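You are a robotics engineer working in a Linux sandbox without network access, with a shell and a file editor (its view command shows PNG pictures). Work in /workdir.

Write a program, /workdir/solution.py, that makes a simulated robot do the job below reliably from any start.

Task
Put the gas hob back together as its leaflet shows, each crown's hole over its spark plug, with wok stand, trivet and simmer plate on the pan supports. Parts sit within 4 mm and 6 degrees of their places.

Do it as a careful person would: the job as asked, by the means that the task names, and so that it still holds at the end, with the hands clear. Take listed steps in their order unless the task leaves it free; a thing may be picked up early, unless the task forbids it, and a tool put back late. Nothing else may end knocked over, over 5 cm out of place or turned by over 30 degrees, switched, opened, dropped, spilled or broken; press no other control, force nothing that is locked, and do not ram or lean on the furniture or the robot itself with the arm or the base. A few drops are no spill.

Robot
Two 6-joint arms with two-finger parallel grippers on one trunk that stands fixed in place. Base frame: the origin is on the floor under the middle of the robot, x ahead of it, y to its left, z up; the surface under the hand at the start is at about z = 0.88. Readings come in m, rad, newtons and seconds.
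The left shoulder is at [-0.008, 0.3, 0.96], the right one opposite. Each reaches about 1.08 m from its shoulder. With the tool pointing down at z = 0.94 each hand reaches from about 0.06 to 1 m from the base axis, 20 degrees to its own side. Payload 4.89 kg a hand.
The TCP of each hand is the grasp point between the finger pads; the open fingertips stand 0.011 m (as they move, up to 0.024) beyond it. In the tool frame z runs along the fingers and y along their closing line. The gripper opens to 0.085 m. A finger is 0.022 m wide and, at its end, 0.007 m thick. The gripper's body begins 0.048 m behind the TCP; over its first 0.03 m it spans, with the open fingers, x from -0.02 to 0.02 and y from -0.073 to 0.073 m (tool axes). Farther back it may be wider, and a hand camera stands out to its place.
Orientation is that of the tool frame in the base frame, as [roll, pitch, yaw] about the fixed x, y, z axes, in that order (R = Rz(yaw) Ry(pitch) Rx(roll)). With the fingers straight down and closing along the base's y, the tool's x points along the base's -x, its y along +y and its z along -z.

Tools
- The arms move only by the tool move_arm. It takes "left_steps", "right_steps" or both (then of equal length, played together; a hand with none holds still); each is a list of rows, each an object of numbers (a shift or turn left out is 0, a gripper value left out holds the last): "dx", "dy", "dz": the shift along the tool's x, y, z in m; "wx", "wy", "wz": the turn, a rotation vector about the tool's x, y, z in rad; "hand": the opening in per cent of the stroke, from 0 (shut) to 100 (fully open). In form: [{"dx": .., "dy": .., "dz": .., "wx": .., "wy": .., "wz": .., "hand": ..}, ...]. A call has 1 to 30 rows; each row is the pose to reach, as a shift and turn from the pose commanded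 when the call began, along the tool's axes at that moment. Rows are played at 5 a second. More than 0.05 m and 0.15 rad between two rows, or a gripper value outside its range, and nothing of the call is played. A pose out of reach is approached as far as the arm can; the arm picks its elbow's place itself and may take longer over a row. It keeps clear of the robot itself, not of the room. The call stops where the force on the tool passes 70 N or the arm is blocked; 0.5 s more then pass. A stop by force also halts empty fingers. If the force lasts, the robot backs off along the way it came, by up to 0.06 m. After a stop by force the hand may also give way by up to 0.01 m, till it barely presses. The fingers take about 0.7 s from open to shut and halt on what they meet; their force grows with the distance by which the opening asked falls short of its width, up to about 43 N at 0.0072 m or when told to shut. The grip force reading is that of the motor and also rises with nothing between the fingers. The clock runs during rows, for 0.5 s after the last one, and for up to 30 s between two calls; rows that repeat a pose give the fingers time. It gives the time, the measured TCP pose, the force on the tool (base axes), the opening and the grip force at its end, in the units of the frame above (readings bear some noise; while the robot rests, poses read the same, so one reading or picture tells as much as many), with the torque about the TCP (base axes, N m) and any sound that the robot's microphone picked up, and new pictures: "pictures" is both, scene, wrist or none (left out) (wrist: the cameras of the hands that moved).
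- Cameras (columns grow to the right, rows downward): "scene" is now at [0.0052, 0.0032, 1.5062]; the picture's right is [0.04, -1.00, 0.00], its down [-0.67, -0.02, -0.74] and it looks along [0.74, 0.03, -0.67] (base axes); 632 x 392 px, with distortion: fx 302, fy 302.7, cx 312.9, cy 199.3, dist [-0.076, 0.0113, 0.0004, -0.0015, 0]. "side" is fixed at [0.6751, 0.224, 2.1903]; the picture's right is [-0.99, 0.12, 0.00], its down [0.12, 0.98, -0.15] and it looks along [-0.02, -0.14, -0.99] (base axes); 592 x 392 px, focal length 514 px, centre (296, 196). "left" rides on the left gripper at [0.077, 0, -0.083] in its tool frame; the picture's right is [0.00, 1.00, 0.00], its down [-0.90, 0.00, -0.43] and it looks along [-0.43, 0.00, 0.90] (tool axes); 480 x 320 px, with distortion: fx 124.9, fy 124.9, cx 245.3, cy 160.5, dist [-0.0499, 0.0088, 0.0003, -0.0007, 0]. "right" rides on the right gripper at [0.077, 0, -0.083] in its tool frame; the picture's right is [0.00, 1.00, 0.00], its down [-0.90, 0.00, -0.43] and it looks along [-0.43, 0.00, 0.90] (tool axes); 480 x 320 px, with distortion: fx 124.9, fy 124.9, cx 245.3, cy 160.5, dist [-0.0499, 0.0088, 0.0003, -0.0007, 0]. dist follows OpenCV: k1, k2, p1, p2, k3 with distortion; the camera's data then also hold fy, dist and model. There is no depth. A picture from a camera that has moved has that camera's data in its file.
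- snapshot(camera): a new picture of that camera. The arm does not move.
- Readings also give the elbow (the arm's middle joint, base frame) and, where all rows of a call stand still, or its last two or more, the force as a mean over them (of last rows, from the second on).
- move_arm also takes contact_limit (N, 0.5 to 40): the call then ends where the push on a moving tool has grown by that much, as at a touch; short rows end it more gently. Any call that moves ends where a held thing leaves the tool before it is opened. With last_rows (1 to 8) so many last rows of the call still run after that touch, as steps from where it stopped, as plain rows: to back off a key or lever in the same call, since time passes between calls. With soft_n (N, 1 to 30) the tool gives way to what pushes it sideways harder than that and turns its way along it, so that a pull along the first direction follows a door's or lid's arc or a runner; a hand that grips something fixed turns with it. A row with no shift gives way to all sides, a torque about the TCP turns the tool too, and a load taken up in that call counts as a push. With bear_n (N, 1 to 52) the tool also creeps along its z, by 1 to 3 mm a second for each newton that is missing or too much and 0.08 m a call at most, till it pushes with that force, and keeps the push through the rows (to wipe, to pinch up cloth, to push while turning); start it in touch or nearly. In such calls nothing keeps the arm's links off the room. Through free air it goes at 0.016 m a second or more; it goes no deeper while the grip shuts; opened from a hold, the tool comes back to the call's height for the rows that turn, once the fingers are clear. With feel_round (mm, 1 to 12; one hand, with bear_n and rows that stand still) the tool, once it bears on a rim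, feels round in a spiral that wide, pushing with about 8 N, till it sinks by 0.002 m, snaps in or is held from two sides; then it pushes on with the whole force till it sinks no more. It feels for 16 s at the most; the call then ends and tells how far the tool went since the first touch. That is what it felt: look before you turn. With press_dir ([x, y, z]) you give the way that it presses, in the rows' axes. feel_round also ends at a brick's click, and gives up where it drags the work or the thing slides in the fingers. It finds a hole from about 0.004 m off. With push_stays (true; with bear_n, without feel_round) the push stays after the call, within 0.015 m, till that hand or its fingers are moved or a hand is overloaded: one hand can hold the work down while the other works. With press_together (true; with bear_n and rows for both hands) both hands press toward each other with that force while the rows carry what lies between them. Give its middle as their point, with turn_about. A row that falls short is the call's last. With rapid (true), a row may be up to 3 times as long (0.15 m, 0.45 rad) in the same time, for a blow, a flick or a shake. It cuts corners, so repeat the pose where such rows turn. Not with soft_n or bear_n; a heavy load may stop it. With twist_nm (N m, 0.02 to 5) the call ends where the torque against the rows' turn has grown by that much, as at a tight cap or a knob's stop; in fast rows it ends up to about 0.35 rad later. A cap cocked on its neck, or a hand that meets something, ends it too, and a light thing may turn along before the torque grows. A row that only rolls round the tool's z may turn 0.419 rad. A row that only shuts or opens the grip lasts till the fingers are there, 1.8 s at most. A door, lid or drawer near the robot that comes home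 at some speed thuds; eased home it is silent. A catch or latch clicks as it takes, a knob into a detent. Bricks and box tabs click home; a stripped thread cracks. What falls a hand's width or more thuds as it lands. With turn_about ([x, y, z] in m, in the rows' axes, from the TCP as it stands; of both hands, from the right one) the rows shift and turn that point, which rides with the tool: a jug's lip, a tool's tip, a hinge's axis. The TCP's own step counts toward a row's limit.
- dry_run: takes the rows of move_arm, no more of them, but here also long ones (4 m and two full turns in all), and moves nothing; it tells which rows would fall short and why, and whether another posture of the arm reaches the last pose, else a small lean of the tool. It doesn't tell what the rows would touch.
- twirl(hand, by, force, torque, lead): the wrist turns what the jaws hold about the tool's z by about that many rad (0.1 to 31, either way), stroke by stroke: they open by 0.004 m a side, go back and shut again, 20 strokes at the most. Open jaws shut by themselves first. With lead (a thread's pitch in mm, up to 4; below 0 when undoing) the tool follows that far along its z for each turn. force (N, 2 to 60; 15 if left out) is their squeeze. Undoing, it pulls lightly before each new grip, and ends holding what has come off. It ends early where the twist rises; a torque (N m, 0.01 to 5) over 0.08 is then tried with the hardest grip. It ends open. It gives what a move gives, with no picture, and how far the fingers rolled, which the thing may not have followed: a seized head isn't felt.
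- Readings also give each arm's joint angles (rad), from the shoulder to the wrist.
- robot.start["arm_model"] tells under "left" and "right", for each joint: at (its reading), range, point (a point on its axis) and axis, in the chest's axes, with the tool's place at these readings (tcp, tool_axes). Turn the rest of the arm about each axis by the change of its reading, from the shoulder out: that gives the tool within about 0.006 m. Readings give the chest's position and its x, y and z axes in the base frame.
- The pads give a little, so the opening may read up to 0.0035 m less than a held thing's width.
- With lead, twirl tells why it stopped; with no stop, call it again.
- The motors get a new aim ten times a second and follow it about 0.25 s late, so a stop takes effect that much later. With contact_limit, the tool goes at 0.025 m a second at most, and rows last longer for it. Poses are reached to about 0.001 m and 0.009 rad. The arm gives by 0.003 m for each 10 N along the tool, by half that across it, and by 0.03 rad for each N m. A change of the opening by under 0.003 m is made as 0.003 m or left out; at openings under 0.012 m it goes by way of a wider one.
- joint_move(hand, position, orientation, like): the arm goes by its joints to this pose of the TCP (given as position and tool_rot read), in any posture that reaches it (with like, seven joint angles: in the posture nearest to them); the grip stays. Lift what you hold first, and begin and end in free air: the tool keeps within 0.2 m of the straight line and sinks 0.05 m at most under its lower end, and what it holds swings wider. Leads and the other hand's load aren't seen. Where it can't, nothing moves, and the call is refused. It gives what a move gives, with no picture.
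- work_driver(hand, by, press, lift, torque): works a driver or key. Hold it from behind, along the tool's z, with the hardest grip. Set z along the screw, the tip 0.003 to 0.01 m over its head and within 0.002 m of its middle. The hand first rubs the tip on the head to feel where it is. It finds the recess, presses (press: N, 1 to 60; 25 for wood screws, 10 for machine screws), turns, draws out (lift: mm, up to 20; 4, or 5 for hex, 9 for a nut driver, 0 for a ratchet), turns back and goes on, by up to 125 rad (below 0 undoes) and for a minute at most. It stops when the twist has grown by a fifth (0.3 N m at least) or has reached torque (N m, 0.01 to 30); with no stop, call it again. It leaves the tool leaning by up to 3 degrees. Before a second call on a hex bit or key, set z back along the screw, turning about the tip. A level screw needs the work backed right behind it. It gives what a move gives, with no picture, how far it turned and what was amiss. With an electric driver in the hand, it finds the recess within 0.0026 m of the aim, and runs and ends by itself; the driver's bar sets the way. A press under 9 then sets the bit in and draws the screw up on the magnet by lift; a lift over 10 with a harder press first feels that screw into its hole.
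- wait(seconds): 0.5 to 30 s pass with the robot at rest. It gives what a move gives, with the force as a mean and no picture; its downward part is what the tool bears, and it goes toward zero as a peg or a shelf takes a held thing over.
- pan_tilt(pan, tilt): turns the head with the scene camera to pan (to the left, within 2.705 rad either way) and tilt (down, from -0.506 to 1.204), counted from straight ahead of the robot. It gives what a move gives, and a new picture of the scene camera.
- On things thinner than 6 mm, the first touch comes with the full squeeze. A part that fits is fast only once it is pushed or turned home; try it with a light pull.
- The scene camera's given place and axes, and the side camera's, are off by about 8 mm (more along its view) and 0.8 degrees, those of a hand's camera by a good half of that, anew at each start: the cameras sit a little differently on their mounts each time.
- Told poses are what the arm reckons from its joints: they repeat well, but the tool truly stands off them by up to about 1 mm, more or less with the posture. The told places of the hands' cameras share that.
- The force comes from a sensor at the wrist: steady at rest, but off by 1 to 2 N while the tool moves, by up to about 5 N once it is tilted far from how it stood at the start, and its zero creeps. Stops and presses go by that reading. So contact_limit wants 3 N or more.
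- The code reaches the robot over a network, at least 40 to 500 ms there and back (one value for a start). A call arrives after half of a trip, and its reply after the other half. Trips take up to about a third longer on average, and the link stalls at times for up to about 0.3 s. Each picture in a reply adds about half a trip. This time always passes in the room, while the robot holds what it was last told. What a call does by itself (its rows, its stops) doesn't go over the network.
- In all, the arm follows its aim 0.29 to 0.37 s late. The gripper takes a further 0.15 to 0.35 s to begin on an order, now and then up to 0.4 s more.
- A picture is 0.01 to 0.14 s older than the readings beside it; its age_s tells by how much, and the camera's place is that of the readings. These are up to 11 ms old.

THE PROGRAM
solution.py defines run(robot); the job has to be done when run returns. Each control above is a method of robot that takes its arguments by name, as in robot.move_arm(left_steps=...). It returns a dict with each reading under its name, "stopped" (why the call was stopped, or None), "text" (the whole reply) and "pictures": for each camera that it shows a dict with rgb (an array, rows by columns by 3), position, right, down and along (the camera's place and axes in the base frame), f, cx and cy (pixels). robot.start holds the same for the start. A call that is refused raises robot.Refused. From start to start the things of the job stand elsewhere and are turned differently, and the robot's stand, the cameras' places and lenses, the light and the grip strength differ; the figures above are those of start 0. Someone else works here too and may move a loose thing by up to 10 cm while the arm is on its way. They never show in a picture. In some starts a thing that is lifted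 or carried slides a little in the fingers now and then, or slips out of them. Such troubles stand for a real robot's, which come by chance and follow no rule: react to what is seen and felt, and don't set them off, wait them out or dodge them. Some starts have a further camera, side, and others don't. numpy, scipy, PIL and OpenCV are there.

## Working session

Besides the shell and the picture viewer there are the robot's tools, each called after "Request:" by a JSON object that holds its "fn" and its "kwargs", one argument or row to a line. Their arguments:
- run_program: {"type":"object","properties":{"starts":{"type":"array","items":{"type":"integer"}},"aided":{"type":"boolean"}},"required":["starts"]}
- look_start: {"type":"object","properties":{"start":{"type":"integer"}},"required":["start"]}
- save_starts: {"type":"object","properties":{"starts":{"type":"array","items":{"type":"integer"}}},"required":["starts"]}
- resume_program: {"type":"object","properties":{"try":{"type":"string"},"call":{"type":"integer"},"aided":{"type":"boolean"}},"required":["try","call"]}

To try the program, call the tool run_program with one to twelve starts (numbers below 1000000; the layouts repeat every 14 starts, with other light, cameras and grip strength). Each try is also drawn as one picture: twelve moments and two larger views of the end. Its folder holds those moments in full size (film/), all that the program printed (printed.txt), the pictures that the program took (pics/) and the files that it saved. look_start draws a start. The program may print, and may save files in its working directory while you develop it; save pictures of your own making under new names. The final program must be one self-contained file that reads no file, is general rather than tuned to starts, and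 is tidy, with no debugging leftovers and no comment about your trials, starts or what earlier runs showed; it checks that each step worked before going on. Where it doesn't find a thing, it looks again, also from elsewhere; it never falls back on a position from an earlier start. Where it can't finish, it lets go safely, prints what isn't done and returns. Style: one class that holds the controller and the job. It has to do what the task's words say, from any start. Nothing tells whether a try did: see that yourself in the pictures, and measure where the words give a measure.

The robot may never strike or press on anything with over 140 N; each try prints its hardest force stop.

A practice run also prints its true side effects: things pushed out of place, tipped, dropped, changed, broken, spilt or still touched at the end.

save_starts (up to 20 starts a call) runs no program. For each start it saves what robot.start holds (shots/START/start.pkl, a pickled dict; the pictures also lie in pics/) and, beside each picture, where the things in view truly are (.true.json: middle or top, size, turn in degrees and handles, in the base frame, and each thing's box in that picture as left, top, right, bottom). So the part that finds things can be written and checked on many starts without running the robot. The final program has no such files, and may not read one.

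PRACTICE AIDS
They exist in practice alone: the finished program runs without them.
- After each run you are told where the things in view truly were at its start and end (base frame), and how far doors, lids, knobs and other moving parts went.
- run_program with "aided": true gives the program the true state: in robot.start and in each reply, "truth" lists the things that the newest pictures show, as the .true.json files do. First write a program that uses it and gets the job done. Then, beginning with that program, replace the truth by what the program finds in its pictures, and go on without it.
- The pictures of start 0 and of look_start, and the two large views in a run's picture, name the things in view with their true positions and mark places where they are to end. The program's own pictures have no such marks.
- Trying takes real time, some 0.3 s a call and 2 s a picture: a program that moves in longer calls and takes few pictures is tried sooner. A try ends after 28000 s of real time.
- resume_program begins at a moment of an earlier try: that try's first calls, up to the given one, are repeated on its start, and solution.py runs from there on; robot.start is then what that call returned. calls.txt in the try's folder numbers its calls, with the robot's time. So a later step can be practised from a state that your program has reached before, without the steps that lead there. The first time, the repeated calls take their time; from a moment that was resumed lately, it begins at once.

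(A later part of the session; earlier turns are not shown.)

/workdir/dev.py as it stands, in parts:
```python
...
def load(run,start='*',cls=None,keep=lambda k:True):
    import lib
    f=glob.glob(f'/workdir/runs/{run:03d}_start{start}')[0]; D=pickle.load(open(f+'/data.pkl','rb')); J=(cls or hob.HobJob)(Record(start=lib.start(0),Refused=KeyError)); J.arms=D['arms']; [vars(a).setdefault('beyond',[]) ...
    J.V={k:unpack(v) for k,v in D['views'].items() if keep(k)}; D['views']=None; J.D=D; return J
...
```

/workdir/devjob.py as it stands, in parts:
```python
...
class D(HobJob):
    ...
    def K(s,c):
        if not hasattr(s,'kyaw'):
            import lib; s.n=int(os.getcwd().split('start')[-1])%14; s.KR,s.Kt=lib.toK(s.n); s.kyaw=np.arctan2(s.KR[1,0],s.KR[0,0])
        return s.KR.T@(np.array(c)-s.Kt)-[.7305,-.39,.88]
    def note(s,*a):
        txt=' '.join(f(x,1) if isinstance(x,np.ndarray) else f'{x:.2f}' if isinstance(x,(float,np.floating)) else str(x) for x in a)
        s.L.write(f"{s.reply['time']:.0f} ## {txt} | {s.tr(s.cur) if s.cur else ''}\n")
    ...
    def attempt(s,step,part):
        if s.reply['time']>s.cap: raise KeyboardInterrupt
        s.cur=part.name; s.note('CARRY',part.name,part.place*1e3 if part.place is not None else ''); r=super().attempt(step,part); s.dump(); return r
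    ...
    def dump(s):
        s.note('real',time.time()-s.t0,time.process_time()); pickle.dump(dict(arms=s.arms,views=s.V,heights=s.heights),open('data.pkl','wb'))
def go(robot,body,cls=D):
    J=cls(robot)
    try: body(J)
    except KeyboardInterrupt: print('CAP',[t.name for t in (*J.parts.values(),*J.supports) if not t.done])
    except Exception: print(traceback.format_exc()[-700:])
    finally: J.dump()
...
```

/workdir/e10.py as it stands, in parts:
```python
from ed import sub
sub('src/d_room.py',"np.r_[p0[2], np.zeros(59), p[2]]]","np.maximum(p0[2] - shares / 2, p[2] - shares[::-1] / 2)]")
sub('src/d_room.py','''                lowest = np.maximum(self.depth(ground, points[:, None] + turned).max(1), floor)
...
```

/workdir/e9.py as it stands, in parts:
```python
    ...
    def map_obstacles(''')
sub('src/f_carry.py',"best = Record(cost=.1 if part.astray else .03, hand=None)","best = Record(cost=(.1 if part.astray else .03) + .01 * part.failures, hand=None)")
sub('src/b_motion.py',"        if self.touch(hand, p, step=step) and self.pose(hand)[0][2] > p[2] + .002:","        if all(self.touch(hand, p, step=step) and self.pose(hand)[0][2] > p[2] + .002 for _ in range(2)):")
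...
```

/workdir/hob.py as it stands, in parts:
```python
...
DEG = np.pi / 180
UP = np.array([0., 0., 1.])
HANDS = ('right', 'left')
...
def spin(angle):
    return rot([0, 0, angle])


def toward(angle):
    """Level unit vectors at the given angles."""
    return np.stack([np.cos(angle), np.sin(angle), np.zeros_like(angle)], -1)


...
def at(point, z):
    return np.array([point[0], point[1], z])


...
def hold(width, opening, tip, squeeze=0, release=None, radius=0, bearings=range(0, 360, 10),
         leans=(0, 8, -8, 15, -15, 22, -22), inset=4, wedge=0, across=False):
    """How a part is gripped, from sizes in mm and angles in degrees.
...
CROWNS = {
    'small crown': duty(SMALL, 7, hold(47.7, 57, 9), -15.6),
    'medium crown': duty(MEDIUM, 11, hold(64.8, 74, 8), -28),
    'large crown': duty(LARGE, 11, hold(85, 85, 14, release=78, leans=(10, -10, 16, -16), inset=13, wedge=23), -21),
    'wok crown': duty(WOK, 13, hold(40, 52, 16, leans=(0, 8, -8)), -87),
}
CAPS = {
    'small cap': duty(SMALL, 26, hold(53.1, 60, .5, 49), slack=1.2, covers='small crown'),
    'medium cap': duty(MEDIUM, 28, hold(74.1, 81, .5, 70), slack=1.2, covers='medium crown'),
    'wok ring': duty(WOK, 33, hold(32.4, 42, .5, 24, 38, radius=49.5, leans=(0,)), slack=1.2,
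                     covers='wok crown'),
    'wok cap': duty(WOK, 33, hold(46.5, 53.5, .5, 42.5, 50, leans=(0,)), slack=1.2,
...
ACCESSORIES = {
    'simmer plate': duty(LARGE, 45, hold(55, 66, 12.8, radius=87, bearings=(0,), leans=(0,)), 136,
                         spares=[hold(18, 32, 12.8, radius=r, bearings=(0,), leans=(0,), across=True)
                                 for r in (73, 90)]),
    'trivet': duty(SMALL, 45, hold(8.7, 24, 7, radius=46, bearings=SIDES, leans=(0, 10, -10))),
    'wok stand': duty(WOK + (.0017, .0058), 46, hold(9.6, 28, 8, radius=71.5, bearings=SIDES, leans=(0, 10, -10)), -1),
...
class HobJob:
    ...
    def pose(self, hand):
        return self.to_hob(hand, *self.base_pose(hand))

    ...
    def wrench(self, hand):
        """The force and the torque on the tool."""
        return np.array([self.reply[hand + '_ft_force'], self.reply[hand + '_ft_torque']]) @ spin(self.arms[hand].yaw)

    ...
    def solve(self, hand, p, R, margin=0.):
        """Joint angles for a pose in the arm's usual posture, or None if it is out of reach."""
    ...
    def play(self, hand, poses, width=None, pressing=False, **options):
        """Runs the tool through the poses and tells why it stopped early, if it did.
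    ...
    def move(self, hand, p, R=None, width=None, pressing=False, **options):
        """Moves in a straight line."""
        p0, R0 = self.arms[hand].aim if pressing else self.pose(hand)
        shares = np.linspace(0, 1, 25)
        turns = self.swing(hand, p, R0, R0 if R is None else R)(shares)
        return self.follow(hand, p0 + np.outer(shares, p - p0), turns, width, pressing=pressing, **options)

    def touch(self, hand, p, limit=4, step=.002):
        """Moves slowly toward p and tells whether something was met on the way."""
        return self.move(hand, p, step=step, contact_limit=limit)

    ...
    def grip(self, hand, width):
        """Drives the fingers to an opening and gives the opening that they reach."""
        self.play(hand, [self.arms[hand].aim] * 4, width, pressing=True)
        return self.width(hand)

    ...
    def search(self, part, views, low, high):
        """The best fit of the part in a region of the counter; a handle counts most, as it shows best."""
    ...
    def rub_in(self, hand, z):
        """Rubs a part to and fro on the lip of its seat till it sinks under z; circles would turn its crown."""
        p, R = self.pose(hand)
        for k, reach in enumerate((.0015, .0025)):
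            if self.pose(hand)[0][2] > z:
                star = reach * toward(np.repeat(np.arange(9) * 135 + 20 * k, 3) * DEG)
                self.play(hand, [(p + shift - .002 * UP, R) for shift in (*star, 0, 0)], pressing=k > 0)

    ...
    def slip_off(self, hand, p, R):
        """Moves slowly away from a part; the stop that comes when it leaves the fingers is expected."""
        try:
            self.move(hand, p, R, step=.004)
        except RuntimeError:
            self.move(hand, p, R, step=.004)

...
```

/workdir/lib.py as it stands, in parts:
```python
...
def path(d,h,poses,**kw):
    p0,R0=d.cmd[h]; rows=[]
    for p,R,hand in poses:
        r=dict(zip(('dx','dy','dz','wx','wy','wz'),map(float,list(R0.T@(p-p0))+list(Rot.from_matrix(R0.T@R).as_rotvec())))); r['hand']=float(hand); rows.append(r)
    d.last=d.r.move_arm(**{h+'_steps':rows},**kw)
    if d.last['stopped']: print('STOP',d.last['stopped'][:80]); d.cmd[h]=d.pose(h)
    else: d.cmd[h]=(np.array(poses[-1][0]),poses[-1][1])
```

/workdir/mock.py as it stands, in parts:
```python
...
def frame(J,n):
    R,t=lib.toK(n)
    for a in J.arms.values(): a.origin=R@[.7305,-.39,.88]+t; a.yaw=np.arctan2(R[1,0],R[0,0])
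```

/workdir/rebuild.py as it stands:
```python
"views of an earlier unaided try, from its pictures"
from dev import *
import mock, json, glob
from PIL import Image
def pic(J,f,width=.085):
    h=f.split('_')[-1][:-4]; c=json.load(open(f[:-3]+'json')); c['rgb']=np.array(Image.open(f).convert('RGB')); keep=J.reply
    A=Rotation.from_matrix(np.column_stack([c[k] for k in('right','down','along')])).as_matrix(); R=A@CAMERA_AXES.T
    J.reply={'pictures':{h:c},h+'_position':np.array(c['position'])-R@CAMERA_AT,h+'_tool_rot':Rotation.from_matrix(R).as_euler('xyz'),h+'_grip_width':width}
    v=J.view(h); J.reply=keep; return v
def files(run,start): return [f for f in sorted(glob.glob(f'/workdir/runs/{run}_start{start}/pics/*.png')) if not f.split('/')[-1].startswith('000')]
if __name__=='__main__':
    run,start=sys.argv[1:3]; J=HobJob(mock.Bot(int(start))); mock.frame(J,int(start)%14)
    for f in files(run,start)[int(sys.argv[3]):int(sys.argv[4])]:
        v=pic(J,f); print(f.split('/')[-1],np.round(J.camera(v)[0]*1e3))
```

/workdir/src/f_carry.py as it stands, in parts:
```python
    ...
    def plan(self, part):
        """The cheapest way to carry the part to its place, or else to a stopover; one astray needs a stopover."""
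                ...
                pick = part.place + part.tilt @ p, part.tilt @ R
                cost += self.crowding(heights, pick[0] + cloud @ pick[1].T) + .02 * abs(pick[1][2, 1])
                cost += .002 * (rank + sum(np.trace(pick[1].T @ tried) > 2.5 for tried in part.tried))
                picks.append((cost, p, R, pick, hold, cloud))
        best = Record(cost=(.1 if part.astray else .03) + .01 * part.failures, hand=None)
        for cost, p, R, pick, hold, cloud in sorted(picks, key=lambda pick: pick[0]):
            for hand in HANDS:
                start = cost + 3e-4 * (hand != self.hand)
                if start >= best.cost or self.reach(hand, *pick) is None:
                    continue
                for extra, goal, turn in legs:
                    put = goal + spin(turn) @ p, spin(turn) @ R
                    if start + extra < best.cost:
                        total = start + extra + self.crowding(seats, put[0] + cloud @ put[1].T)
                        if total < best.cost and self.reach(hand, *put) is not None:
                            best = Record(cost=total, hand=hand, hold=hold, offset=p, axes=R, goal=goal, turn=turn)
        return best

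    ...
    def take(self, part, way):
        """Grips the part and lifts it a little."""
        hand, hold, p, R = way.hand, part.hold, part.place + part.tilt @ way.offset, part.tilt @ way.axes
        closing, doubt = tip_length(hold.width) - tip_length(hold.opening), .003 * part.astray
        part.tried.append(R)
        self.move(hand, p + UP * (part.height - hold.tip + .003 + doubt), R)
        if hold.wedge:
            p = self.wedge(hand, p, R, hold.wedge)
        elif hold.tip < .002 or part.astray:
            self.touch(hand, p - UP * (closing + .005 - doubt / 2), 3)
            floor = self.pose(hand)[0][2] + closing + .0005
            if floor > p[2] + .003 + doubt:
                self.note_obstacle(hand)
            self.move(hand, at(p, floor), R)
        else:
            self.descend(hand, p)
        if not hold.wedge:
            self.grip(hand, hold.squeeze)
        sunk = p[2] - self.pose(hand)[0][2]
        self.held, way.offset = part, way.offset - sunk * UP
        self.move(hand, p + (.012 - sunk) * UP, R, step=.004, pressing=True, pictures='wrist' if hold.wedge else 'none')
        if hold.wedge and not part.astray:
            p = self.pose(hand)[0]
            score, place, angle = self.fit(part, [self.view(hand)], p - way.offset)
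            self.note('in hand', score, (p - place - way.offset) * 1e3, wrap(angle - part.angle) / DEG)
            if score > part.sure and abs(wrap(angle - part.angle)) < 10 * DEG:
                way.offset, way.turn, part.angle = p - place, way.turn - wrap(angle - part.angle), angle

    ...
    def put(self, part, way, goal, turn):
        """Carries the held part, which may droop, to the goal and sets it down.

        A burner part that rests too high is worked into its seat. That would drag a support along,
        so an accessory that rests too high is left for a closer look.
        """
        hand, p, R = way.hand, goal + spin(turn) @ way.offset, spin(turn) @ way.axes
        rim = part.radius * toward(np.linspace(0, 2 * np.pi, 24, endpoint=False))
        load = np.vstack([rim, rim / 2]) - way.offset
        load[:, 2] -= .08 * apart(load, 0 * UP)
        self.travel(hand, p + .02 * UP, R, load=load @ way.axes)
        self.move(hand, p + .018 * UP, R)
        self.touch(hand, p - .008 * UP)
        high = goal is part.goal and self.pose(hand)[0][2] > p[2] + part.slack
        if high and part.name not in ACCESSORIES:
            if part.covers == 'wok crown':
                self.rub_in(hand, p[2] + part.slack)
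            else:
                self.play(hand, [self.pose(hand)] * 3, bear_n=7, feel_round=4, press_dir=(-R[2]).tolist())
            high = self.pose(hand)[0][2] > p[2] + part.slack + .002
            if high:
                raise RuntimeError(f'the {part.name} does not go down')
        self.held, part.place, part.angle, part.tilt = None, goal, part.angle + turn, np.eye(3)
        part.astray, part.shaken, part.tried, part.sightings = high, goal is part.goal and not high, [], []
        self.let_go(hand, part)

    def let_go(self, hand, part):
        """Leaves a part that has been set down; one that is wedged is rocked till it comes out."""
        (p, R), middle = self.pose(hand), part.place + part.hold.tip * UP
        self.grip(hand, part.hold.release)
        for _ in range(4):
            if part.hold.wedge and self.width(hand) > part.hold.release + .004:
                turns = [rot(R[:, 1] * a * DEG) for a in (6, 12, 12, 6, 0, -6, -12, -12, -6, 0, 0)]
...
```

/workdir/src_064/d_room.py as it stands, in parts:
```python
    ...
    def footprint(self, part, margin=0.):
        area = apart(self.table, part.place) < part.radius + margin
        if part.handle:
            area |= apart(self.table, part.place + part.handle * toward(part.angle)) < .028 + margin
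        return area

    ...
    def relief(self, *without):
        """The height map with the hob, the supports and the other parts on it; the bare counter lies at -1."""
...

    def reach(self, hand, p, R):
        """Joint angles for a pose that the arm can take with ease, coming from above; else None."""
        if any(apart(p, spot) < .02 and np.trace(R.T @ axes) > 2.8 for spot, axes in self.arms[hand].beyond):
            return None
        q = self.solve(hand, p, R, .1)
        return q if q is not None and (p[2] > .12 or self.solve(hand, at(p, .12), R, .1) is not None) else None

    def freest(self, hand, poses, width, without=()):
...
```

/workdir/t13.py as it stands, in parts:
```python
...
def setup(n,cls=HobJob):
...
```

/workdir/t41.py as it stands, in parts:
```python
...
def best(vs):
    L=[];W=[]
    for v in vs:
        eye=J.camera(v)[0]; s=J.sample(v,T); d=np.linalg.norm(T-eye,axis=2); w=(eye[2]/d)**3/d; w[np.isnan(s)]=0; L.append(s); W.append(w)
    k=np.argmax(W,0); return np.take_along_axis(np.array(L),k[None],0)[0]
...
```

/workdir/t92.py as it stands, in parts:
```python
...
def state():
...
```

```bash
cd /workdir && python - <<'E'
import glob,re,collections
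out=collections.defaultdict(list)
for f in sorted(glob.glob('runs/0[45][0-9]_*/log.txt')):
    cur=None; L=open(f).read().split('\n')
    for i,l in enumerate(L):
        m=re.search(r'## CARRY (.*?) (\(|\|)',l)
        if m: cur=m.group(1)
        if 'let_go/grip' in l and 'slip_off' in L[i+1]:
            g=lambda s:(float(re.search(r' w([\d.]+)',s).group(1)),int(re.search(r'F\(\S+ \S+ (\S+)\)',s).group(1)))
            out[cur].append((g(l),g(L[i+1]),f.split('/')[1]))
for k,v in out.items():
    print(k,len(v),'w',sorted(collections.Counter(x[0][0] for x in v).items()) if 'wok' in k else '','Fz after',sorted(collections.Counter(x[1][1] for x in v).items()))
E
grep -n "def wrench" -A5 hob.py
cat > stackjob.py <<'E'
"harness: the wok cap has just touched down"
from devjob import *
import mock
class T(D):
    def tr(s,name,hand=None): return ' | '.join(D.tr(s,k) for k in('wok crown','wok ring','wok cap'))+f" ff{s.reply['right_finger_force']:.0f} Fz{s.reply['right_ft_force'][2]:.2f}"
def body(J):
    J.K([0,0,0]); mock.frame(J,J.n); J.cur='wok cap'; P=J.parts['wok cap']; h='right'
    J.arms[h].aim=J.pose(h); P.place=P.goal; J.held=P
    J.rub_in(h,J.pose(h)[0][2]-.0012); J.held=None; p,R=J.pose(h)
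    for w in (.050,.0485,.0475,.052,.049,.050):
        J.note('TRY',w*1e3); J.grip(h,w); J.slip_off(h,p+.008*UP,R); J.play(h,[J.arms[h].aim]*3,pressing=True)
        J.touch(h,p-.001*UP); J.grip(h,.0425)
def run(robot): go(robot,body,T)
E
```

```text
small crown 73 w  Fz after [(-2, 1), (-1, 26), (0, 44), (1, 2)]
wok crown 78 w [(51.5, 2), (51.6, 5), (51.7, 3), (51.8, 2), (51.9, 8), (52.0, 25), (52.1, 17), (52.2, 3), (52.7, 3), (52.8, 9), (52.9, 1)] Fz after [(-2, 1), (-1, 29), (0, 48)]
medium crown 127 w  Fz after [(-2, 3), (-1, 50), (0, 69), (1, 5)]
medium cap 73 w  Fz after [(-2, 3), (-1, 20), (0, 45), (1, 4), (2, 1)]
wok ring 76 w [(37.4, 1), (37.5, 9), (37.6, 11), (37.7, 3), (37.9, 3), (38.0, 9), (38.1, 6), (38.3, 6), (38.4, 20), (38.5, 7), (38.9, 1)] Fz after [(-2, 2), (-1, 28), (0, 44), (1, 2)]
wok cap 73 w [(48.7, 1), (49.6, 1), (49.8, 1), (49.9, 13), (50.0, 23), (50.1, 5), (50.2, 4), (50.3, 4), (50.4, 12), (50.5, 6), (50.8, 1), (51.3, 2)] Fz after [(-3, 1), (-2, 1), (-1, 24), (0, 45), (1, 2)]
small cap 78 w  Fz after [(-2, 2), (-1, 30), (0, 41), (1, 5)]
trivet 57 w  Fz after [(-2, 3), (-1, 17), (0, 36), (1, 1)]
simmer plate 61 w  Fz after [(-2, 3), (-1, 15), (0, 43)]
wok stand 60 w [(27.5, 9), (27.6, 6), (27.7, 8), (27.8, 1), (27.9, 11), (28.0, 8), (28.1, 13), (28.3, 1), (28.4, 2), (28.6, 1)] Fz after [(-2, 5), (-1, 15), (0, 38), (1, 2)]
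large crown 87 w  Fz after [(-2, 1), (-1, 24), (0, 54), (1, 6), (3, 1), (4, 1)]
303:    def wrench(self, hand):
304-        """The force and the torque on the tool."""
305-        return np.array([self.reply[hand + '_ft_force'], self.reply[hand + '_ft_torque']]) @ spin(self.arms[hand].yaw)
306-
307-    def joints(self, hand):
308-        return np.array(self.reply[hand + '_joint angles'])[[0, 1, 3, 4, 5, 6]]
```

Request:
{"fn": "resume_program", "kwargs": {
  "try": "064_start1036",
  "call": 196,
  "aided": true
}}

```text
start 1036: the program ran to its end; ended at 607 s after 32 calls; force stops 0; side effects: cap wok is still touched; picture: runs/066_start1036/film.png
truly, at the start (base frame, m): medium burner crown middle [0.909, 0.172, 0.889], turned 86.0 degrees; medium burner cap middle [0.809, -0.062, 0.882], turned -90.0 degrees; wok burner crown middle [0.665, 0.255, 0.891], turned -98.0 degrees; wok centre cap middle [0.613, 0.06, 0.882], turned -90.0 degrees; wok burner ring middle [0.615, -0.028, 0.883], turned -90.0 degrees; large burner crown middle [0.795, 0.093, 0.889], turned -153.0 degrees; large burner cap middle [0.738, -0.013, 0.882], turned -90.0 degrees; small burner crown middle [0.536, 0.148, 0.89], turned -10.0 degrees; small burner cap middle [0.839, -0.002, 0.882], turned -90.0 degrees; left pan support middle [1.031, -0.28, 1.077], turned -89.0 degrees; right pan support middle [1.031, -0.561, 1.078], turned -90.0 degrees; wok stand middle [0.4, 0.252, 0.901], turned -77.0 degrees; brass trivet middle [0.454, 0.015, 0.888], turned -93.0 degrees; simmer plate middle [0.364, 0.103, 0.89], turned 133.0 degrees
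truly, at the end (base frame, m): medium burner crown middle [0.857, -0.239, 0.9], turned -28.0 degrees; medium burner cap middle [0.856, -0.239, 0.91], turned -90.0 degrees; wok burner crown middle [0.655, -0.226, 0.904], turned -87.0 degrees; wok centre cap middle [0.656, -0.226, 0.915], turned -90.0 degrees; wok burner ring middle [0.656, -0.227, 0.916], turned -90.0 degrees; large burner crown middle [0.855, -0.552, 0.9], turned -22.0 degrees; large burner cap middle [0.738, -0.013, 0.882], turned -90.0 degrees; small burner crown middle [0.654, -0.553, 0.897], turned -15.0 degrees; small burner cap middle [0.839, -0.002, 0.882], turned -90.0 degrees; left pan support middle [1.031, -0.28, 1.077], turned -89.0 degrees; right pan support middle [1.031, -0.561, 1.078], turned -90.0 degrees; wok stand middle [0.4, 0.252, 0.901], turned -77.0 degrees; brass trivet middle [0.454, 0.015, 0.888], turned -93.0 degrees; simmer plate middle [0.364, 0.103, 0.89], turned 133.0 degrees; medium burner knob middle [0.533, -0.39, 0.896], turned to 0.0 degrees (shut 0.0, open 270.0); top pan unit pan drawer middle [0.725, -0.356, 0.756], slid to 0.0 (shut 0.0, open 0.475)
truly, parts that move: medium burner knob turns from 0 (shut) to 270 (open) degrees: 0 at the start, 0 to 0 on the way, 0 at the end; top pan unit pan drawer slides from 0 (shut) to 475 (open) mm: 0 at the start, 0 to 0 on the way, 0 at the end
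```

```bash
cd /workdir && cut -c1-200 runs/066*/log.txt
```

```text
550 r rub_in (-74.0 163.4 55.2) dz0.8 w46.5 F(1 -1 3) (-74.5 163.0 24.0) y-87 t0 | (-74.5 164.0 37.0) y-90 t1 | (-74.5 163.0 35.0) y-90 t1 ff18 Fz3.20 
557 r rub_in (-73.9 163.0 55.0) dz0.6 w46.5 F(-2 -1 4) (-74.5 163.0 24.0) y-87 t0 | (-74.5 164.0 37.0) y-90 t1 | (-74.5 163.0 35.0) y-90 t1 ff18 Fz4.50 
557 ## TRY 50.00 | (-74.5 163.0 24.0) y-87 t0 | (-74.5 164.0 37.0) y-90 t1 | (-74.5 163.0 35.0) y-90 t1 ff18 Fz4.50
559 r grip (-74.1 163.0 54.8) dz0.4 w49.3 F(-1 -1 -1) (-74.5 163.0 24.0) y-87 t0 | (-74.5 164.0 37.0) y-90 t1 | (-74.5 163.0 36.0) y-90 t1 ff0 Fz-0.90 
560 r slip_off (-74.2 162.8 60.8) dz-2.2 w49.3 F(0 -1 -4) (-74.5 162.0 30.0) y-87 t0 | (-74.5 163.0 43.0) y-90 t1 | (-74.5 163.0 42.0) y-90 t1 ff0 Fz-4.10 
562 r  (-74.2 162.8 60.8) dz-2.2 w49.3 F(0 -0 -4) (-74.5 162.0 30.0) y-87 t0 | (-74.5 163.0 43.0) y-90 t1 | (-74.5 163.0 42.0) y-90 t1 ff0 Fz-4.30 
564 r touch (-73.8 163.8 54.9) dz0.9 w49.3 F(1 -0 -3) (-73.5 163.0 24.0) y-87 t0 | (-73.5 164.0 37.0) y-90 t1 | (-73.5 164.0 36.0) y-90 t1 ff0 Fz-3.10 
565 r grip (-74.0 163.5 55.7) dz1.7 w46.5 F(0 -0 -1) (-74.5 163.0 24.0) y-87 t0 | (-73.5 164.0 37.0) y-90 t1 | (-73.5 164.0 36.0) y-90 t1 ff19 Fz-0.80 
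565 ## TRY 48.50 | (-74.5 163.0 24.0) y-87 t0 | (-73.5 164.0 37.0) y-90 t1 | (-73.5 164.0 36.0) y-90 t1 ff19 Fz-0.80
567 r grip (-74.0 163.5 55.7) dz1.7 w49.3 F(0 -1 -1) (-74.5 163.0 24.0) y-87 t0 | (-74.5 164.0 37.0) y-90 t1 | (-73.5 164.0 36.0) y-90 t1 ff0 Fz-0.80 
568 r slip_off (-73.8 162.9 62.7) dz-0.3 w49.3 F(-0 -1 -0) (-74.5 163.0 24.0) y-87 t0 | (-74.5 164.0 37.0) y-90 t1 | (-73.5 164.0 36.0) y-90 t1 ff0 Fz-0.50 
569 r  (-73.8 163.0 62.7) dz-0.3 w49.3 F(-0 -1 -1) (-74.5 163.0 24.0) y-87 t0 | (-74.5 164.0 37.0) y-90 t1 | (-73.5 164.0 36.0) y-90 t1 ff0 Fz-0.60 
571 r touch (-73.6 163.2 55.4) dz1.4 w49.3 F(0 -1 1) (-74.5 163.0 24.0) y-87 t0 | (-74.5 164.0 37.0) y-90 t1 | (-73.5 164.0 36.0) y-90 t1 ff0 Fz0.80 TOUCH
573 r grip (-73.4 163.2 55.9) dz0.5 w46.5 F(0 -2 2) (-73.5 163.0 24.0) y-87 t0 | (-73.5 164.0 37.0) y-90 t1 | (-73.5 164.0 36.0) y-90 t1 ff18 Fz2.30 
573 ## TRY 47.50 | (-73.5 163.0 24.0) y-87 t0 | (-73.5 164.0 37.0) y-90 t1 | (-73.5 164.0 36.0) y-90 t1 ff18 Fz2.30
575 r grip (-73.6 163.3 55.7) dz0.3 w46.9 F(-0 -1 0) (-73.5 163.0 24.0) y-87 t0 | (-73.5 164.0 37.0) y-90 t1 | (-73.5 164.0 36.0) y-90 t1 ff0 Fz0.20 
577 r slip_off (-73.7 163.3 62.5) dz-0.5 w46.9 F(-1 -0 -0) (-73.5 163.0 24.0) y-87 t0 | (-73.5 164.0 37.0) y-90 t1 | (-73.5 164.0 36.0) y-90 t1 ff0 Fz-0.50 
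578 r  (-73.6 163.3 62.4) dz-0.6 w46.9 F(-1 -0 -0) (-73.5 163.0 24.0) y-87 t0 | (-73.5 164.0 37.0) y-90 t1 | (-73.5 164.0 36.0) y-90 t1 ff0 Fz-0.40 
580 r touch (-73.6 162.7 55.6) dz1.6 w46.9 F(-0 -1 1) (-73.5 163.0 24.0) y-87 t0 | (-73.5 164.0 37.0) y-90 t1 | (-73.5 164.0 36.0) y-90 t1 ff0 Fz0.80 TOUCH
582 r grip (-73.6 162.7 55.8) dz0.2 w46.5 F(0 -1 1) (-73.5 163.0 24.0) y-87 t0 | (-73.5 164.0 37.0) y-90 t1 | (-73.5 164.0 36.0) y-90 t1 ff18 Fz0.80 
582 ## TRY 52.00 | (-73.5 163.0 24.0) y-87 t0 | (-73.5 164.0 37.0) y-90 t1 | (-73.5 164.0 36.0) y-90 t1 ff18 Fz0.80
584 r grip (-73.5 162.7 55.6) dz0.0 w51.4 F(-1 -0 0) (-73.5 163.0 24.0) y-87 t0 | (-73.5 163.0 36.0) y-90 t0 | (-73.5 163.0 36.0) y-90 t1 ff0 Fz0.00 
585 r slip_off (-73.6 162.6 63.1) dz0.1 w52.2 F(0 -1 0) (-73.5 163.0 24.0) y-87 t0 | (-73.5 163.0 36.0) y-90 t0 | (-73.5 163.0 36.0) y-90 t1 ff0 Fz0.50 
586 r  (-73.5 162.6 63.0) dz-0.0 w52.2 F(0 -1 0) (-73.5 163.0 24.0) y-87 t0 | (-73.5 163.0 36.0) y-90 t0 | (-73.5 163.0 36.0) y-90 t1 ff0 Fz0.50 
588 r touch (-74.1 162.8 58.3) dz4.3 w52.5 F(-1 -0 2) (-74.5 164.0 24.0) y-87 t0 | (-73.5 163.0 36.0) y-90 t0 | (-73.5 164.0 36.0) y-90 t1 ff0 Fz1.80 TOUCH
590 r grip (-73.8 162.6 59.4) dz1.1 w42.3 F(0 -1 3) (-74.5 164.0 24.0) y-87 t0 | (-74.5 163.0 36.0) y-90 t0 | (-74.5 164.0 35.0) y-90 t1 ff0 Fz3.20 
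590 ## TRY 49.00 | (-74.5 164.0 24.0) y-87 t0 | (-74.5 163.0 36.0) y-90 t0 | (-74.5 164.0 35.0) y-90 t1 ff0 Fz3.20
592 r grip (-73.9 162.9 58.0) dz-0.3 w49.3 F(0 -1 1) (-74.5 164.0 24.0) y-87 t0 | (-74.5 163.0 36.0) y-90 t0 | (-74.5 164.0 35.0) y-90 t1 ff0 Fz1.00 
593 r slip_off (-73.8 162.6 62.9) dz-0.1 w49.3 F(-0 0 0) (-74.5 164.0 24.0) y-87 t0 | (-74.5 163.0 36.0) y-90 t0 | (-74.5 164.0 35.0) y-90 t1 ff0 Fz0.30 
594 r  (-73.8 162.6 62.9) dz-0.1 w49.3 F(-0 0 0) (-74.5 164.0 24.0) y-87 t0 | (-74.5 163.0 36.0) y-90 t0 | (-74.5 164.0 35.0) y-90 t1 ff0 Fz0.30 
596 r touch (-73.6 162.7 54.1) dz0.1 w49.3 F(-1 -1 2) (-74.5 164.0 24.0) y-87 t0 | (-74.5 163.0 36.0) y-90 t0 | (-74.5 164.0 35.0) y-90 t1 ff0 Fz1.50 
598 r grip (-73.6 162.7 54.6) dz0.6 w46.5 F(-1 -1 1) (-74.5 164.0 24.0) y-87 t0 | (-74.5 163.0 36.0) y-90 t0 | (-74.5 164.0 35.0) y-90 t1 ff17 Fz1.40 
598 ## TRY 50.00 | (-74.5 164.0 24.0) y-87 t0 | (-74.5 163.0 36.0) y-90 t0 | (-74.5 164.0 35.0) y-90 t1 ff17 Fz1.40
600 r grip (-73.6 162.7 54.6) dz0.6 w50.4 F(-0 -1 0) (-74.5 164.0 24.0) y-87 t0 | (-74.5 163.0 36.0) y-90 t0 | (-74.5 164.0 35.0) y-90 t1 ff0 Fz0.10 
602 r slip_off (-73.7 162.8 62.7) dz-0.3 w50.4 F(0 -1 -0) (-74.5 164.0 24.0) y-87 t0 | (-74.5 163.0 36.0) y-90 t0 | (-74.5 164.0 35.0) y-90 t1 ff0 Fz-0.10 
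603 r  (-73.7 162.8 62.7) dz-0.3 w50.4 F(0 -1 -0) (-74.5 164.0 24.0) y-87 t0 | (-74.5 163.0 36.0) y-90 t0 | (-74.5 164.0 35.0) y-90 t1 ff0 Fz-0.10 
605 r touch (-74.1 163.5 53.9) dz-0.1 w50.4 F(-1 -1 0) (-74.5 164.0 24.0) y-87 t0 | (-74.5 163.0 36.0) y-90 t0 | (-74.5 164.0 35.0) y-90 t1 ff0 Fz0.40 
607 r grip (-74.3 163.6 54.5) dz0.5 w46.5 F(-1 -1 4) (-75.5 164.0 24.0) y-87 t0 | (-74.5 163.0 36.0) y-90 t0 | (-74.5 164.0 35.0) y-90 t1 ff18 Fz3.60 
607 ## real 94.88 1.03 | (-75.5 164.0 24.0) y-87 t0 | (-74.5 163.0 36.0) y-90 t0 | (-74.5 164.0 35.0) y-90 t1 ff18 Fz3.60
```

```bash
cd /workdir && python - <<'E'
def sub(p,a,b):
    s=open(p).read(); assert s.count(a)==1,(a,s.count(a)); open(p,'w').write(s.replace(a,b))
F='src/f_carry.py'
sub(F,"""        self.move(hand, p + UP * (part.height - hold.tip + .003 + doubt), R)
        if hold.wedge:
""","""        self.move(hand, p + UP * (part.height - hold.tip + .003 + doubt), R)
        way.unloaded = self.wrench(hand)[0][2]
        if hold.wedge:
""")
sub(F,"""[], []
        self.let_go(hand, part)
""","""[], []
        if part.covers == 'wok crown':
            self.come_loose(hand, part, way.unloaded)
        self.let_go(hand, part)

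    def come_loose(self, hand, part, unloaded):
        \"\"\"Opens the fingers in the wok burner's narrow gap. If they jam and bear its weight, they try again.\"\"\"
        p, R = self.pose(hand)
        for _ in range(4):
            self.grip(hand, part.hold.release)
            self.slip_off(hand, p + .008 * UP, R)
            if self.wrench(hand)[0][2] > unloaded - 2.3:
                break
            self.note('stuck', self.wrench(hand)[0][2], unloaded)
            self.touch(hand, p - .001 * UP)
            self.grip(hand, part.hold.squeeze)
""")
sub(F,"""                if start >= best.cost or self.reach(hand, *pick) is None:
                    continue
""","""                if start >= best.cost:
                    continue
                start += self.strain(hand, *pick)
""")
D='src/d_room.py'
sub(D,'''    def reach(self, hand, p, R):
        """Joint angles for a pose that the arm can take with ease, coming from above; else None."""''','''    def reach(self, hand, p, R, z=.12):
        """Joint angles for a pose that the arm can take with ease, coming from the height z; else None."""''')
sub(D,'''        return q if q is not None and (p[2] > .12 or self.solve(hand, at(p, .12), R, .1) is not None) else None
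''','''        return q if q is not None and (p[2] > z or self.solve(hand, at(p, z), R, .1) is not None) else None

    def strain(self, hand, p, R):
        """The cost of reaching for a pose; it is high if the arm gets so far only low over the counter."""
        if self.reach(hand, p, R, p[2] + .025) is None:
            return np.inf
        return .03 * (self.reach(hand, p, R) is None)
''')
E
python build.py; cat > t94.py <<'E'
"parts moved by up to 10 cm: can they still be looked at and picked?"
from dev import *
import t13
rng=np.random.default_rng(int(sys.argv[1]))
for n in map(int,sys.argv[1:]):
    J=t13.setup(n); t0=time.time()
    for names in (CROWNS,CAPS,ACCESSORIES):
        if names is ACCESSORIES:
            P=J.parts['large cap']; P.place=P.goal
            for S in J.supports: S.place,S.done=S.goal,True
        for k in names:
            P=J.parts[k]; p0=P.place.copy(); H=J.relief(k); tot=0; bad=[]; low=0
            for a in np.arange(12)*30*DEG+rng.uniform(0,.5):
                P.place=p0+.095*toward(a)
                if (H[J.footprint(P,.004)]>0).any() or P.place[0]<-.43+P.radius or (P.place[0]<-.2+P.radius and P.place[1]<.33+P.radius): continue
                tot+=1; P.failures=4; w=J.plan(P); low+=w.hand is not None and w.cost>.03
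                if not w.hand: bad.append((np.round(P.place[:2]*1e3).astype(int).tolist(),[int(any(J.solve(h,P.place+spin(P.angle)@p,spin(P.angle)@R) is not None for c,p,R in P.hold.poses)) for h in HANDS]))
            P.place=p0
            if bad or low: print(n,k,tot,'costly',low,'bad',bad,flush=True)
        for k in names: P=J.parts[k]; P.place,P.angle,P.done=P.goal,P.goal_angle,True
    print(n,'done',round(time.time()-t0),flush=True)
E
(timeout 400 python t94.py 9 0 3 > m1.txt 2>&1 &) ; timeout 400 python t94.py 12 2 1 > m2.txt 2>&1; sleep 5; cat m1.txt m2.txt; python - <<'E'
import sys; sys.path.insert(0,'/workdir')
from t92 import *
J,P,V,v=state()
for f in (0,1): P.failures=f; w=J.plan(P); print(f,w.hand,w.cost, w.hand and w.goal)
E
```

```text
Traceback (most recent call last):
  File "/workdir/t94.py", line 6, in <module>
    J=t13.setup(n); t0=time.time()
                       ^^^^
NameError: name 'time' is not defined. Did you forget to import 'time'?
Traceback (most recent call last):
  File "/workdir/t94.py", line 6, in <module>
    J=t13.setup(n); t0=time.time()
                       ^^^^
NameError: name 'time' is not defined. Did you forget to import 'time'?
0.6747064055540622 [-0.14    0.7557  0.    ]
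0 None 0.03 None
1 right 0.03133333333333333 [-0.0751  0.1633  0.033 ]
```

```bash
cd /workdir && sed -i 's/^import t13/import t13, time/' t94.py; (timeout 300 python t94.py 9 0 3 > m1.txt 2>&1 &) ; timeout 300 python t94.py 12 2 1 > m2.txt 2>&1; sleep 8; cat m1.txt m2.txt | cut -c1-260
```

```text
9 done 28
0 medium crown 5 costly 2 bad []
0 done 34
3 medium crown 2 costly 1 bad []
3 done 36
12 done 25
2 small cap 8 costly 1 bad [([298, 456], [0, 1])]
2 done 48
1 medium crown 2 costly 1 bad []
1 done 29
```

```bash
cd /workdir && awk '$2>480 && $2<512' runs/064_start1045/calls.txt | tr '\n' ';'; python - <<'E'
import sys; sys.path.insert(0,'/workdir')
from t92 import *
J,P,V,v=state(); a=J.arms['right']
pickle.dump(dict(cal=(a.mount,a.origin,a.yaw),heights=J.heights,parts={k:(P.place,P.angle,P.done) for k,P in J.parts.items()}),open('/workdir/state1045.pkl','wb'))
E
cat > stackjob.py <<'E'
"harness: 1036 = the wok cap has just touched down; 1045 = the wok cap lies far off"
from devjob import *
import mock
class T(D):
    def tr(s,name,hand=None): return ' | '.join(D.tr(s,k) for k in('wok crown','wok ring','wok cap'))+f" Fz{s.reply['right_ft_force'][2]:.2f}"
def body(J):
    J.K([0,0,0]); mock.frame(J,J.n); J.cur='wok cap'; P=J.parts['wok cap']; h='right'; J.arms[h].aim=J.pose(h)
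    if J.n==0:
        P.place=P.goal; J.held=P
        J.rub_in(h,J.pose(h)[0][2]-.0012); J.held=None
        J.come_loose(h,P,0.); J.let_go(h,P); J.move(h,J.pose(h)[0]+.03*UP,pictures='wrist')
    else:
        S=pickle.load(open('/workdir/state1045.pkl','rb')); a=J.arms[h]; a.mount,a.origin,a.yaw=S['cal']; a.calibrated=True; J.heights=S['heights']
        for k,(p,an,d) in S['parts'].items(): Q=J.parts[k]; Q.place,Q.angle,Q.done=(Q.goal if d else p),an,d
        for step,thing in iter(J.next_step,None):
            if thing.name=='large cap': break
            J.attempt(step,thing)
def run(robot): go(robot,body,T)
E
cat solution.py
```

```text
155 480.9 s move_arm;156 483.4 s move_arm;157 486.1 s move_arm;158 491.9 s move_arm;159 493.4 s move_arm;160 495.5 s move_arm;161 497.2 s move_arm;162 499.1 s move_arm;163 501.3 s move_arm;164 504.0 s move_arm;165 506.8 s move_arm;166 509.5 s move_arm;0.6747064055540622 [-0.14    0.7557  0.    ]
import sys; sys.path.insert(0,'/workdir')
from stackjob import run
```

Request:
{"fn": "resume_program", "kwargs": {
  "try": "064_start1036",
  "call": 196,
  "aided": true
}}

```text
start 1036: the program ran to its end; ended at 572 s after 11 calls; force stops 0; side effects: none; picture: runs/067_start1036/film.png
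truly, at the start (base frame, m): medium burner crown middle [0.909, 0.172, 0.889], turned 86.0 degrees; medium burner cap middle [0.809, -0.062, 0.882], turned -90.0 degrees; wok burner crown middle [0.665, 0.255, 0.891], turned -98.0 degrees; wok centre cap middle [0.613, 0.06, 0.882], turned -90.0 degrees; wok burner ring middle [0.615, -0.028, 0.883], turned -90.0 degrees; large burner crown middle [0.795, 0.093, 0.889], turned -153.0 degrees; large burner cap middle [0.738, -0.013, 0.882], turned -90.0 degrees; small burner crown middle [0.536, 0.148, 0.89], turned -10.0 degrees; small burner cap middle [0.839, -0.002, 0.882], turned -90.0 degrees; left pan support middle [1.031, -0.28, 1.077], turned -89.0 degrees; right pan support middle [1.031, -0.561, 1.078], turned -90.0 degrees; wok stand middle [0.4, 0.252, 0.901], turned -77.0 degrees; brass trivet middle [0.454, 0.015, 0.888], turned -93.0 degrees; simmer plate middle [0.364, 0.103, 0.89], turned 133.0 degrees
truly, at the end (base frame, m): medium burner crown middle [0.857, -0.239, 0.9], turned -28.0 degrees; medium burner cap middle [0.856, -0.239, 0.91], turned -90.0 degrees; wok burner crown middle [0.656, -0.227, 0.904], turned -87.0 degrees; wok centre cap middle [0.656, -0.226, 0.916], turned -90.0 degrees; wok burner ring middle [0.656, -0.226, 0.917], turned -90.0 degrees; large burner crown middle [0.855, -0.552, 0.9], turned -22.0 degrees; large burner cap middle [0.738, -0.013, 0.882], turned -90.0 degrees; small burner crown middle [0.654, -0.553, 0.897], turned -15.0 degrees; small burner cap middle [0.839, -0.002, 0.882], turned -90.0 degrees; left pan support middle [1.031, -0.28, 1.077], turned -89.0 degrees; right pan support middle [1.031, -0.561, 1.078], turned -90.0 degrees; wok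 stand middle [0.4, 0.252, 0.901], turned -77.0 degrees; brass trivet middle [0.454, 0.015, 0.888], turned -93.0 degrees; simmer plate middle [0.364, 0.103, 0.89], turned 133.0 degrees; medium burner knob middle [0.533, -0.39, 0.896], turned to 0.0 degrees (shut 0.0, open 270.0); wok burner knob middle [0.533, -0.45, 0.896], turned to 0.0 degrees (shut 0.0, open 270.0)
truly, parts that move: medium burner knob turns from 0 (shut) to 270 (open) degrees: 0 at the start, 0 to 0 on the way, 0 at the end; top pan unit pan drawer slides from 0 (shut) to 475 (open) mm: 0 at the start, 0 to 0 on the way, 0 at the end; wok burner knob turns from 0 (shut) to 270 (open) degrees: 0 at the start, 0 to 0 on the way, 0 at the end
```

```bash
cd /workdir && cut -c1-200 runs/067*/log.txt
```

```text
550 r rub_in (-74.0 163.4 55.2) dz0.8 w46.5 F(1 -1 3) (-74.5 163.0 24.0) y-87 t0 | (-74.5 164.0 37.0) y-90 t1 | (-74.5 163.0 35.0) y-90 t1 Fz3.20 
557 r rub_in (-73.9 163.0 55.0) dz0.6 w46.5 F(-2 -1 4) (-74.5 163.0 24.0) y-87 t0 | (-74.5 164.0 37.0) y-90 t1 | (-74.5 163.0 35.0) y-90 t1 Fz4.50 
559 r come_loose/grip (-74.1 163.0 54.7) dz0.3 w49.3 F(-1 -1 -1) (-74.5 163.0 24.0) y-87 t0 | (-74.5 164.0 37.0) y-90 t1 | (-74.5 163.0 36.0) y-90 t1 Fz-0.90 
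561 r come_loose/slip_off (-74.2 162.8 60.9) dz-2.1 w49.3 F(-0 -1 -4) (-74.5 162.0 30.0) y-87 t0 | (-74.5 163.0 43.0) y-90 t1 | (-74.5 163.0 42.0) y-90 t1 Fz-4.30 
561 ## stuck -4.30 0.00 | (-74.5 162.0 30.0) y-87 t0 | (-74.5 163.0 43.0) y-90 t1 | (-74.5 163.0 42.0) y-90 t1 Fz-4.30
562 r come_loose/touch (-73.5 163.8 54.8) dz0.8 w49.3 F(-1 -1 -3) (-73.5 163.0 24.0) y-87 t0 | (-73.5 164.0 37.0) y-90 t1 | (-73.5 164.0 36.0) y-90 t1 Fz-3.20 
564 r come_loose/grip (-73.8 163.8 55.6) dz1.6 w46.5 F(0 -1 -1) (-74.5 163.0 24.0) y-87 t0 | (-74.5 164.0 37.0) y-90 t1 | (-74.5 164.0 36.0) y-90 t1 Fz-0.60 
566 r come_loose/grip (-73.8 163.8 55.6) dz1.6 w50.0 F(0 -1 -0) (-74.5 163.0 24.0) y-87 t0 | (-74.5 164.0 37.0) y-90 t1 | (-74.5 164.0 36.0) y-90 t1 Fz-0.30 
567 r come_loose/slip_off (-74.0 162.8 63.0) dz-0.0 w50.0 F(-1 -1 0) (-74.5 163.0 24.0) y-87 t0 | (-74.5 164.0 37.0) y-90 t1 | (-74.5 164.0 36.0) y-90 t1 Fz0.10 
569 r let_go/grip (-73.9 162.8 63.0) dz-0.0 w50.0 F(-1 -1 0) (-74.5 163.0 24.0) y-87 t0 | (-74.5 164.0 37.0) y-90 t1 | (-74.5 164.0 36.0) y-90 t1 Fz0.10 
571 r let_go/slip_off (-74.1 163.0 88.3) dz0.3 w50.0 F(0 -1 -0) (-74.5 163.0 24.0) y-87 t0 | (-74.5 164.0 37.0) y-90 t1 | (-74.5 164.0 36.0) y-90 t1 Fz-0.40 
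572 r  (-73.7 162.9 117.8) dz-0.5 w50.0 F(-0 -1 -1) (-74.5 163.0 24.0) y-87 t0 | (-74.5 164.0 37.0) y-90 t1 | (-74.5 164.0 36.0) y-90 t1 Fz-0.70 
572 ## real 42.29 0.66 | (-74.5 163.0 24.0) y-87 t0 | (-74.5 164.0 37.0) y-90 t1 | (-74.5 164.0 36.0) y-90 t1 Fz-0.70
```

Request:
{"fn": "resume_program", "kwargs": {
  "try": "064_start1045",
  "call": 161,
  "aided": true
}}

```text
start 1045: the program ran to its end; ended at 573 s after 25 calls; force stops 0; side effects: none; picture: runs/068_start1045/film.png
truly, at the start (base frame, m): medium burner crown middle [0.898, -0.476, 0.889], turned 47.0 degrees; medium burner cap middle [0.705, -0.51, 0.882], turned -135.0 degrees; wok burner crown middle [0.849, -0.167, 0.891], turned -136.0 degrees; wok centre cap middle [0.764, -0.09, 0.882], turned 25.0 degrees; wok burner ring middle [0.592, -0.348, 0.883], turned -135.0 degrees; large burner crown middle [0.809, -0.392, 0.889], turned 158.0 degrees; large burner cap middle [0.689, -0.425, 0.882], turned -135.0 degrees; small burner crown middle [0.658, -0.219, 0.89], turned -43.0 degrees; small burner cap middle [0.769, -0.488, 0.882], turned -135.0 degrees; left pan support middle [0.709, -0.821, 1.077], turned -134.0 degrees; right pan support middle [0.51, -1.019, 1.078], turned -135.0 degrees; wok stand middle [0.622, 0.031, 0.901], turned -136.0 degrees; brass trivet middle [0.518, -0.21, 0.888], turned -139.0 degrees; simmer plate middle [0.519, -0.093, 0.89], turned 108.0 degrees; hood fan switch middle [0.38, -0.558, 1.609], slid to 0.0 (shut 0.0, open 0.028); medium burner knob middle [0.278, -0.547, 0.896], turned to 0.0 degrees (shut 0.0, open 270.0)
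truly, at the end (base frame, m): medium burner crown middle [0.614, -0.669, 0.9], turned -74.0 degrees; medium burner cap middle [0.613, -0.669, 0.91], turned -131.0 degrees; wok burner crown middle [0.479, -0.518, 0.904], turned -133.0 degrees; wok centre cap middle [0.479, -0.518, 0.915], turned 28.0 degrees; wok burner ring middle [0.479, -0.518, 0.916], turned -135.0 degrees; large burner crown middle [0.39, -0.889, 0.9], turned -65.0 degrees; large burner cap middle [0.689, -0.424, 0.882], turned -135.0 degrees; small burner crown middle [0.248, -0.747, 0.897], turned -61.0 degrees; small burner cap middle [0.249, -0.747, 0.908], turned -135.0 degrees; left pan support middle [0.709, -0.821, 1.077], turned -134.0 degrees; right pan support middle [0.51, -1.019, 1.078], turned -135.0 degrees; wok stand middle [0.622, 0.031, 0.901], turned -136.0 degrees; brass trivet middle [0.518, -0.21, 0.888], turned -139.0 degrees; simmer plate middle [0.519, -0.093, 0.89], turned 108.0 degrees; medium burner knob middle [0.278, -0.547, 0.896], turned to 0.0 degrees (shut 0.0, open 270.0); dark wooden spoon middle [0.824, -0.593, 0.99], turned 152.0 degrees
truly, parts that move: hood fan switch slides from 0 (shut) to 28 (open) mm: 0 at the start, 0 to 0 on the way, 0 at the end; medium burner knob turns from 0 (shut) to 270 (open) degrees: 0 at the start, 0 to 0 on the way, 0 at the end; wok burner knob turns from 0 (shut) to 270 (open) degrees: 0 at the start, 0 to 0 on the way, 0 at the end; large burner knob turns from 0 (shut) to 270 (open) degrees: 0 at the start, 0 to 0 on the way, 0 at the end; small burner knob turns from 0 (shut) to 270 (open) degrees: 0 at the start, 0 to 0 on the way, 0 at the end; top pan unit pan drawer slides from 0 (shut) to 475 (open) mm: 0 at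 the start, 0 to 0 on the way, 0 at the end
Setback with the wok cap at 497 s: no arm can get at the wok cap
```

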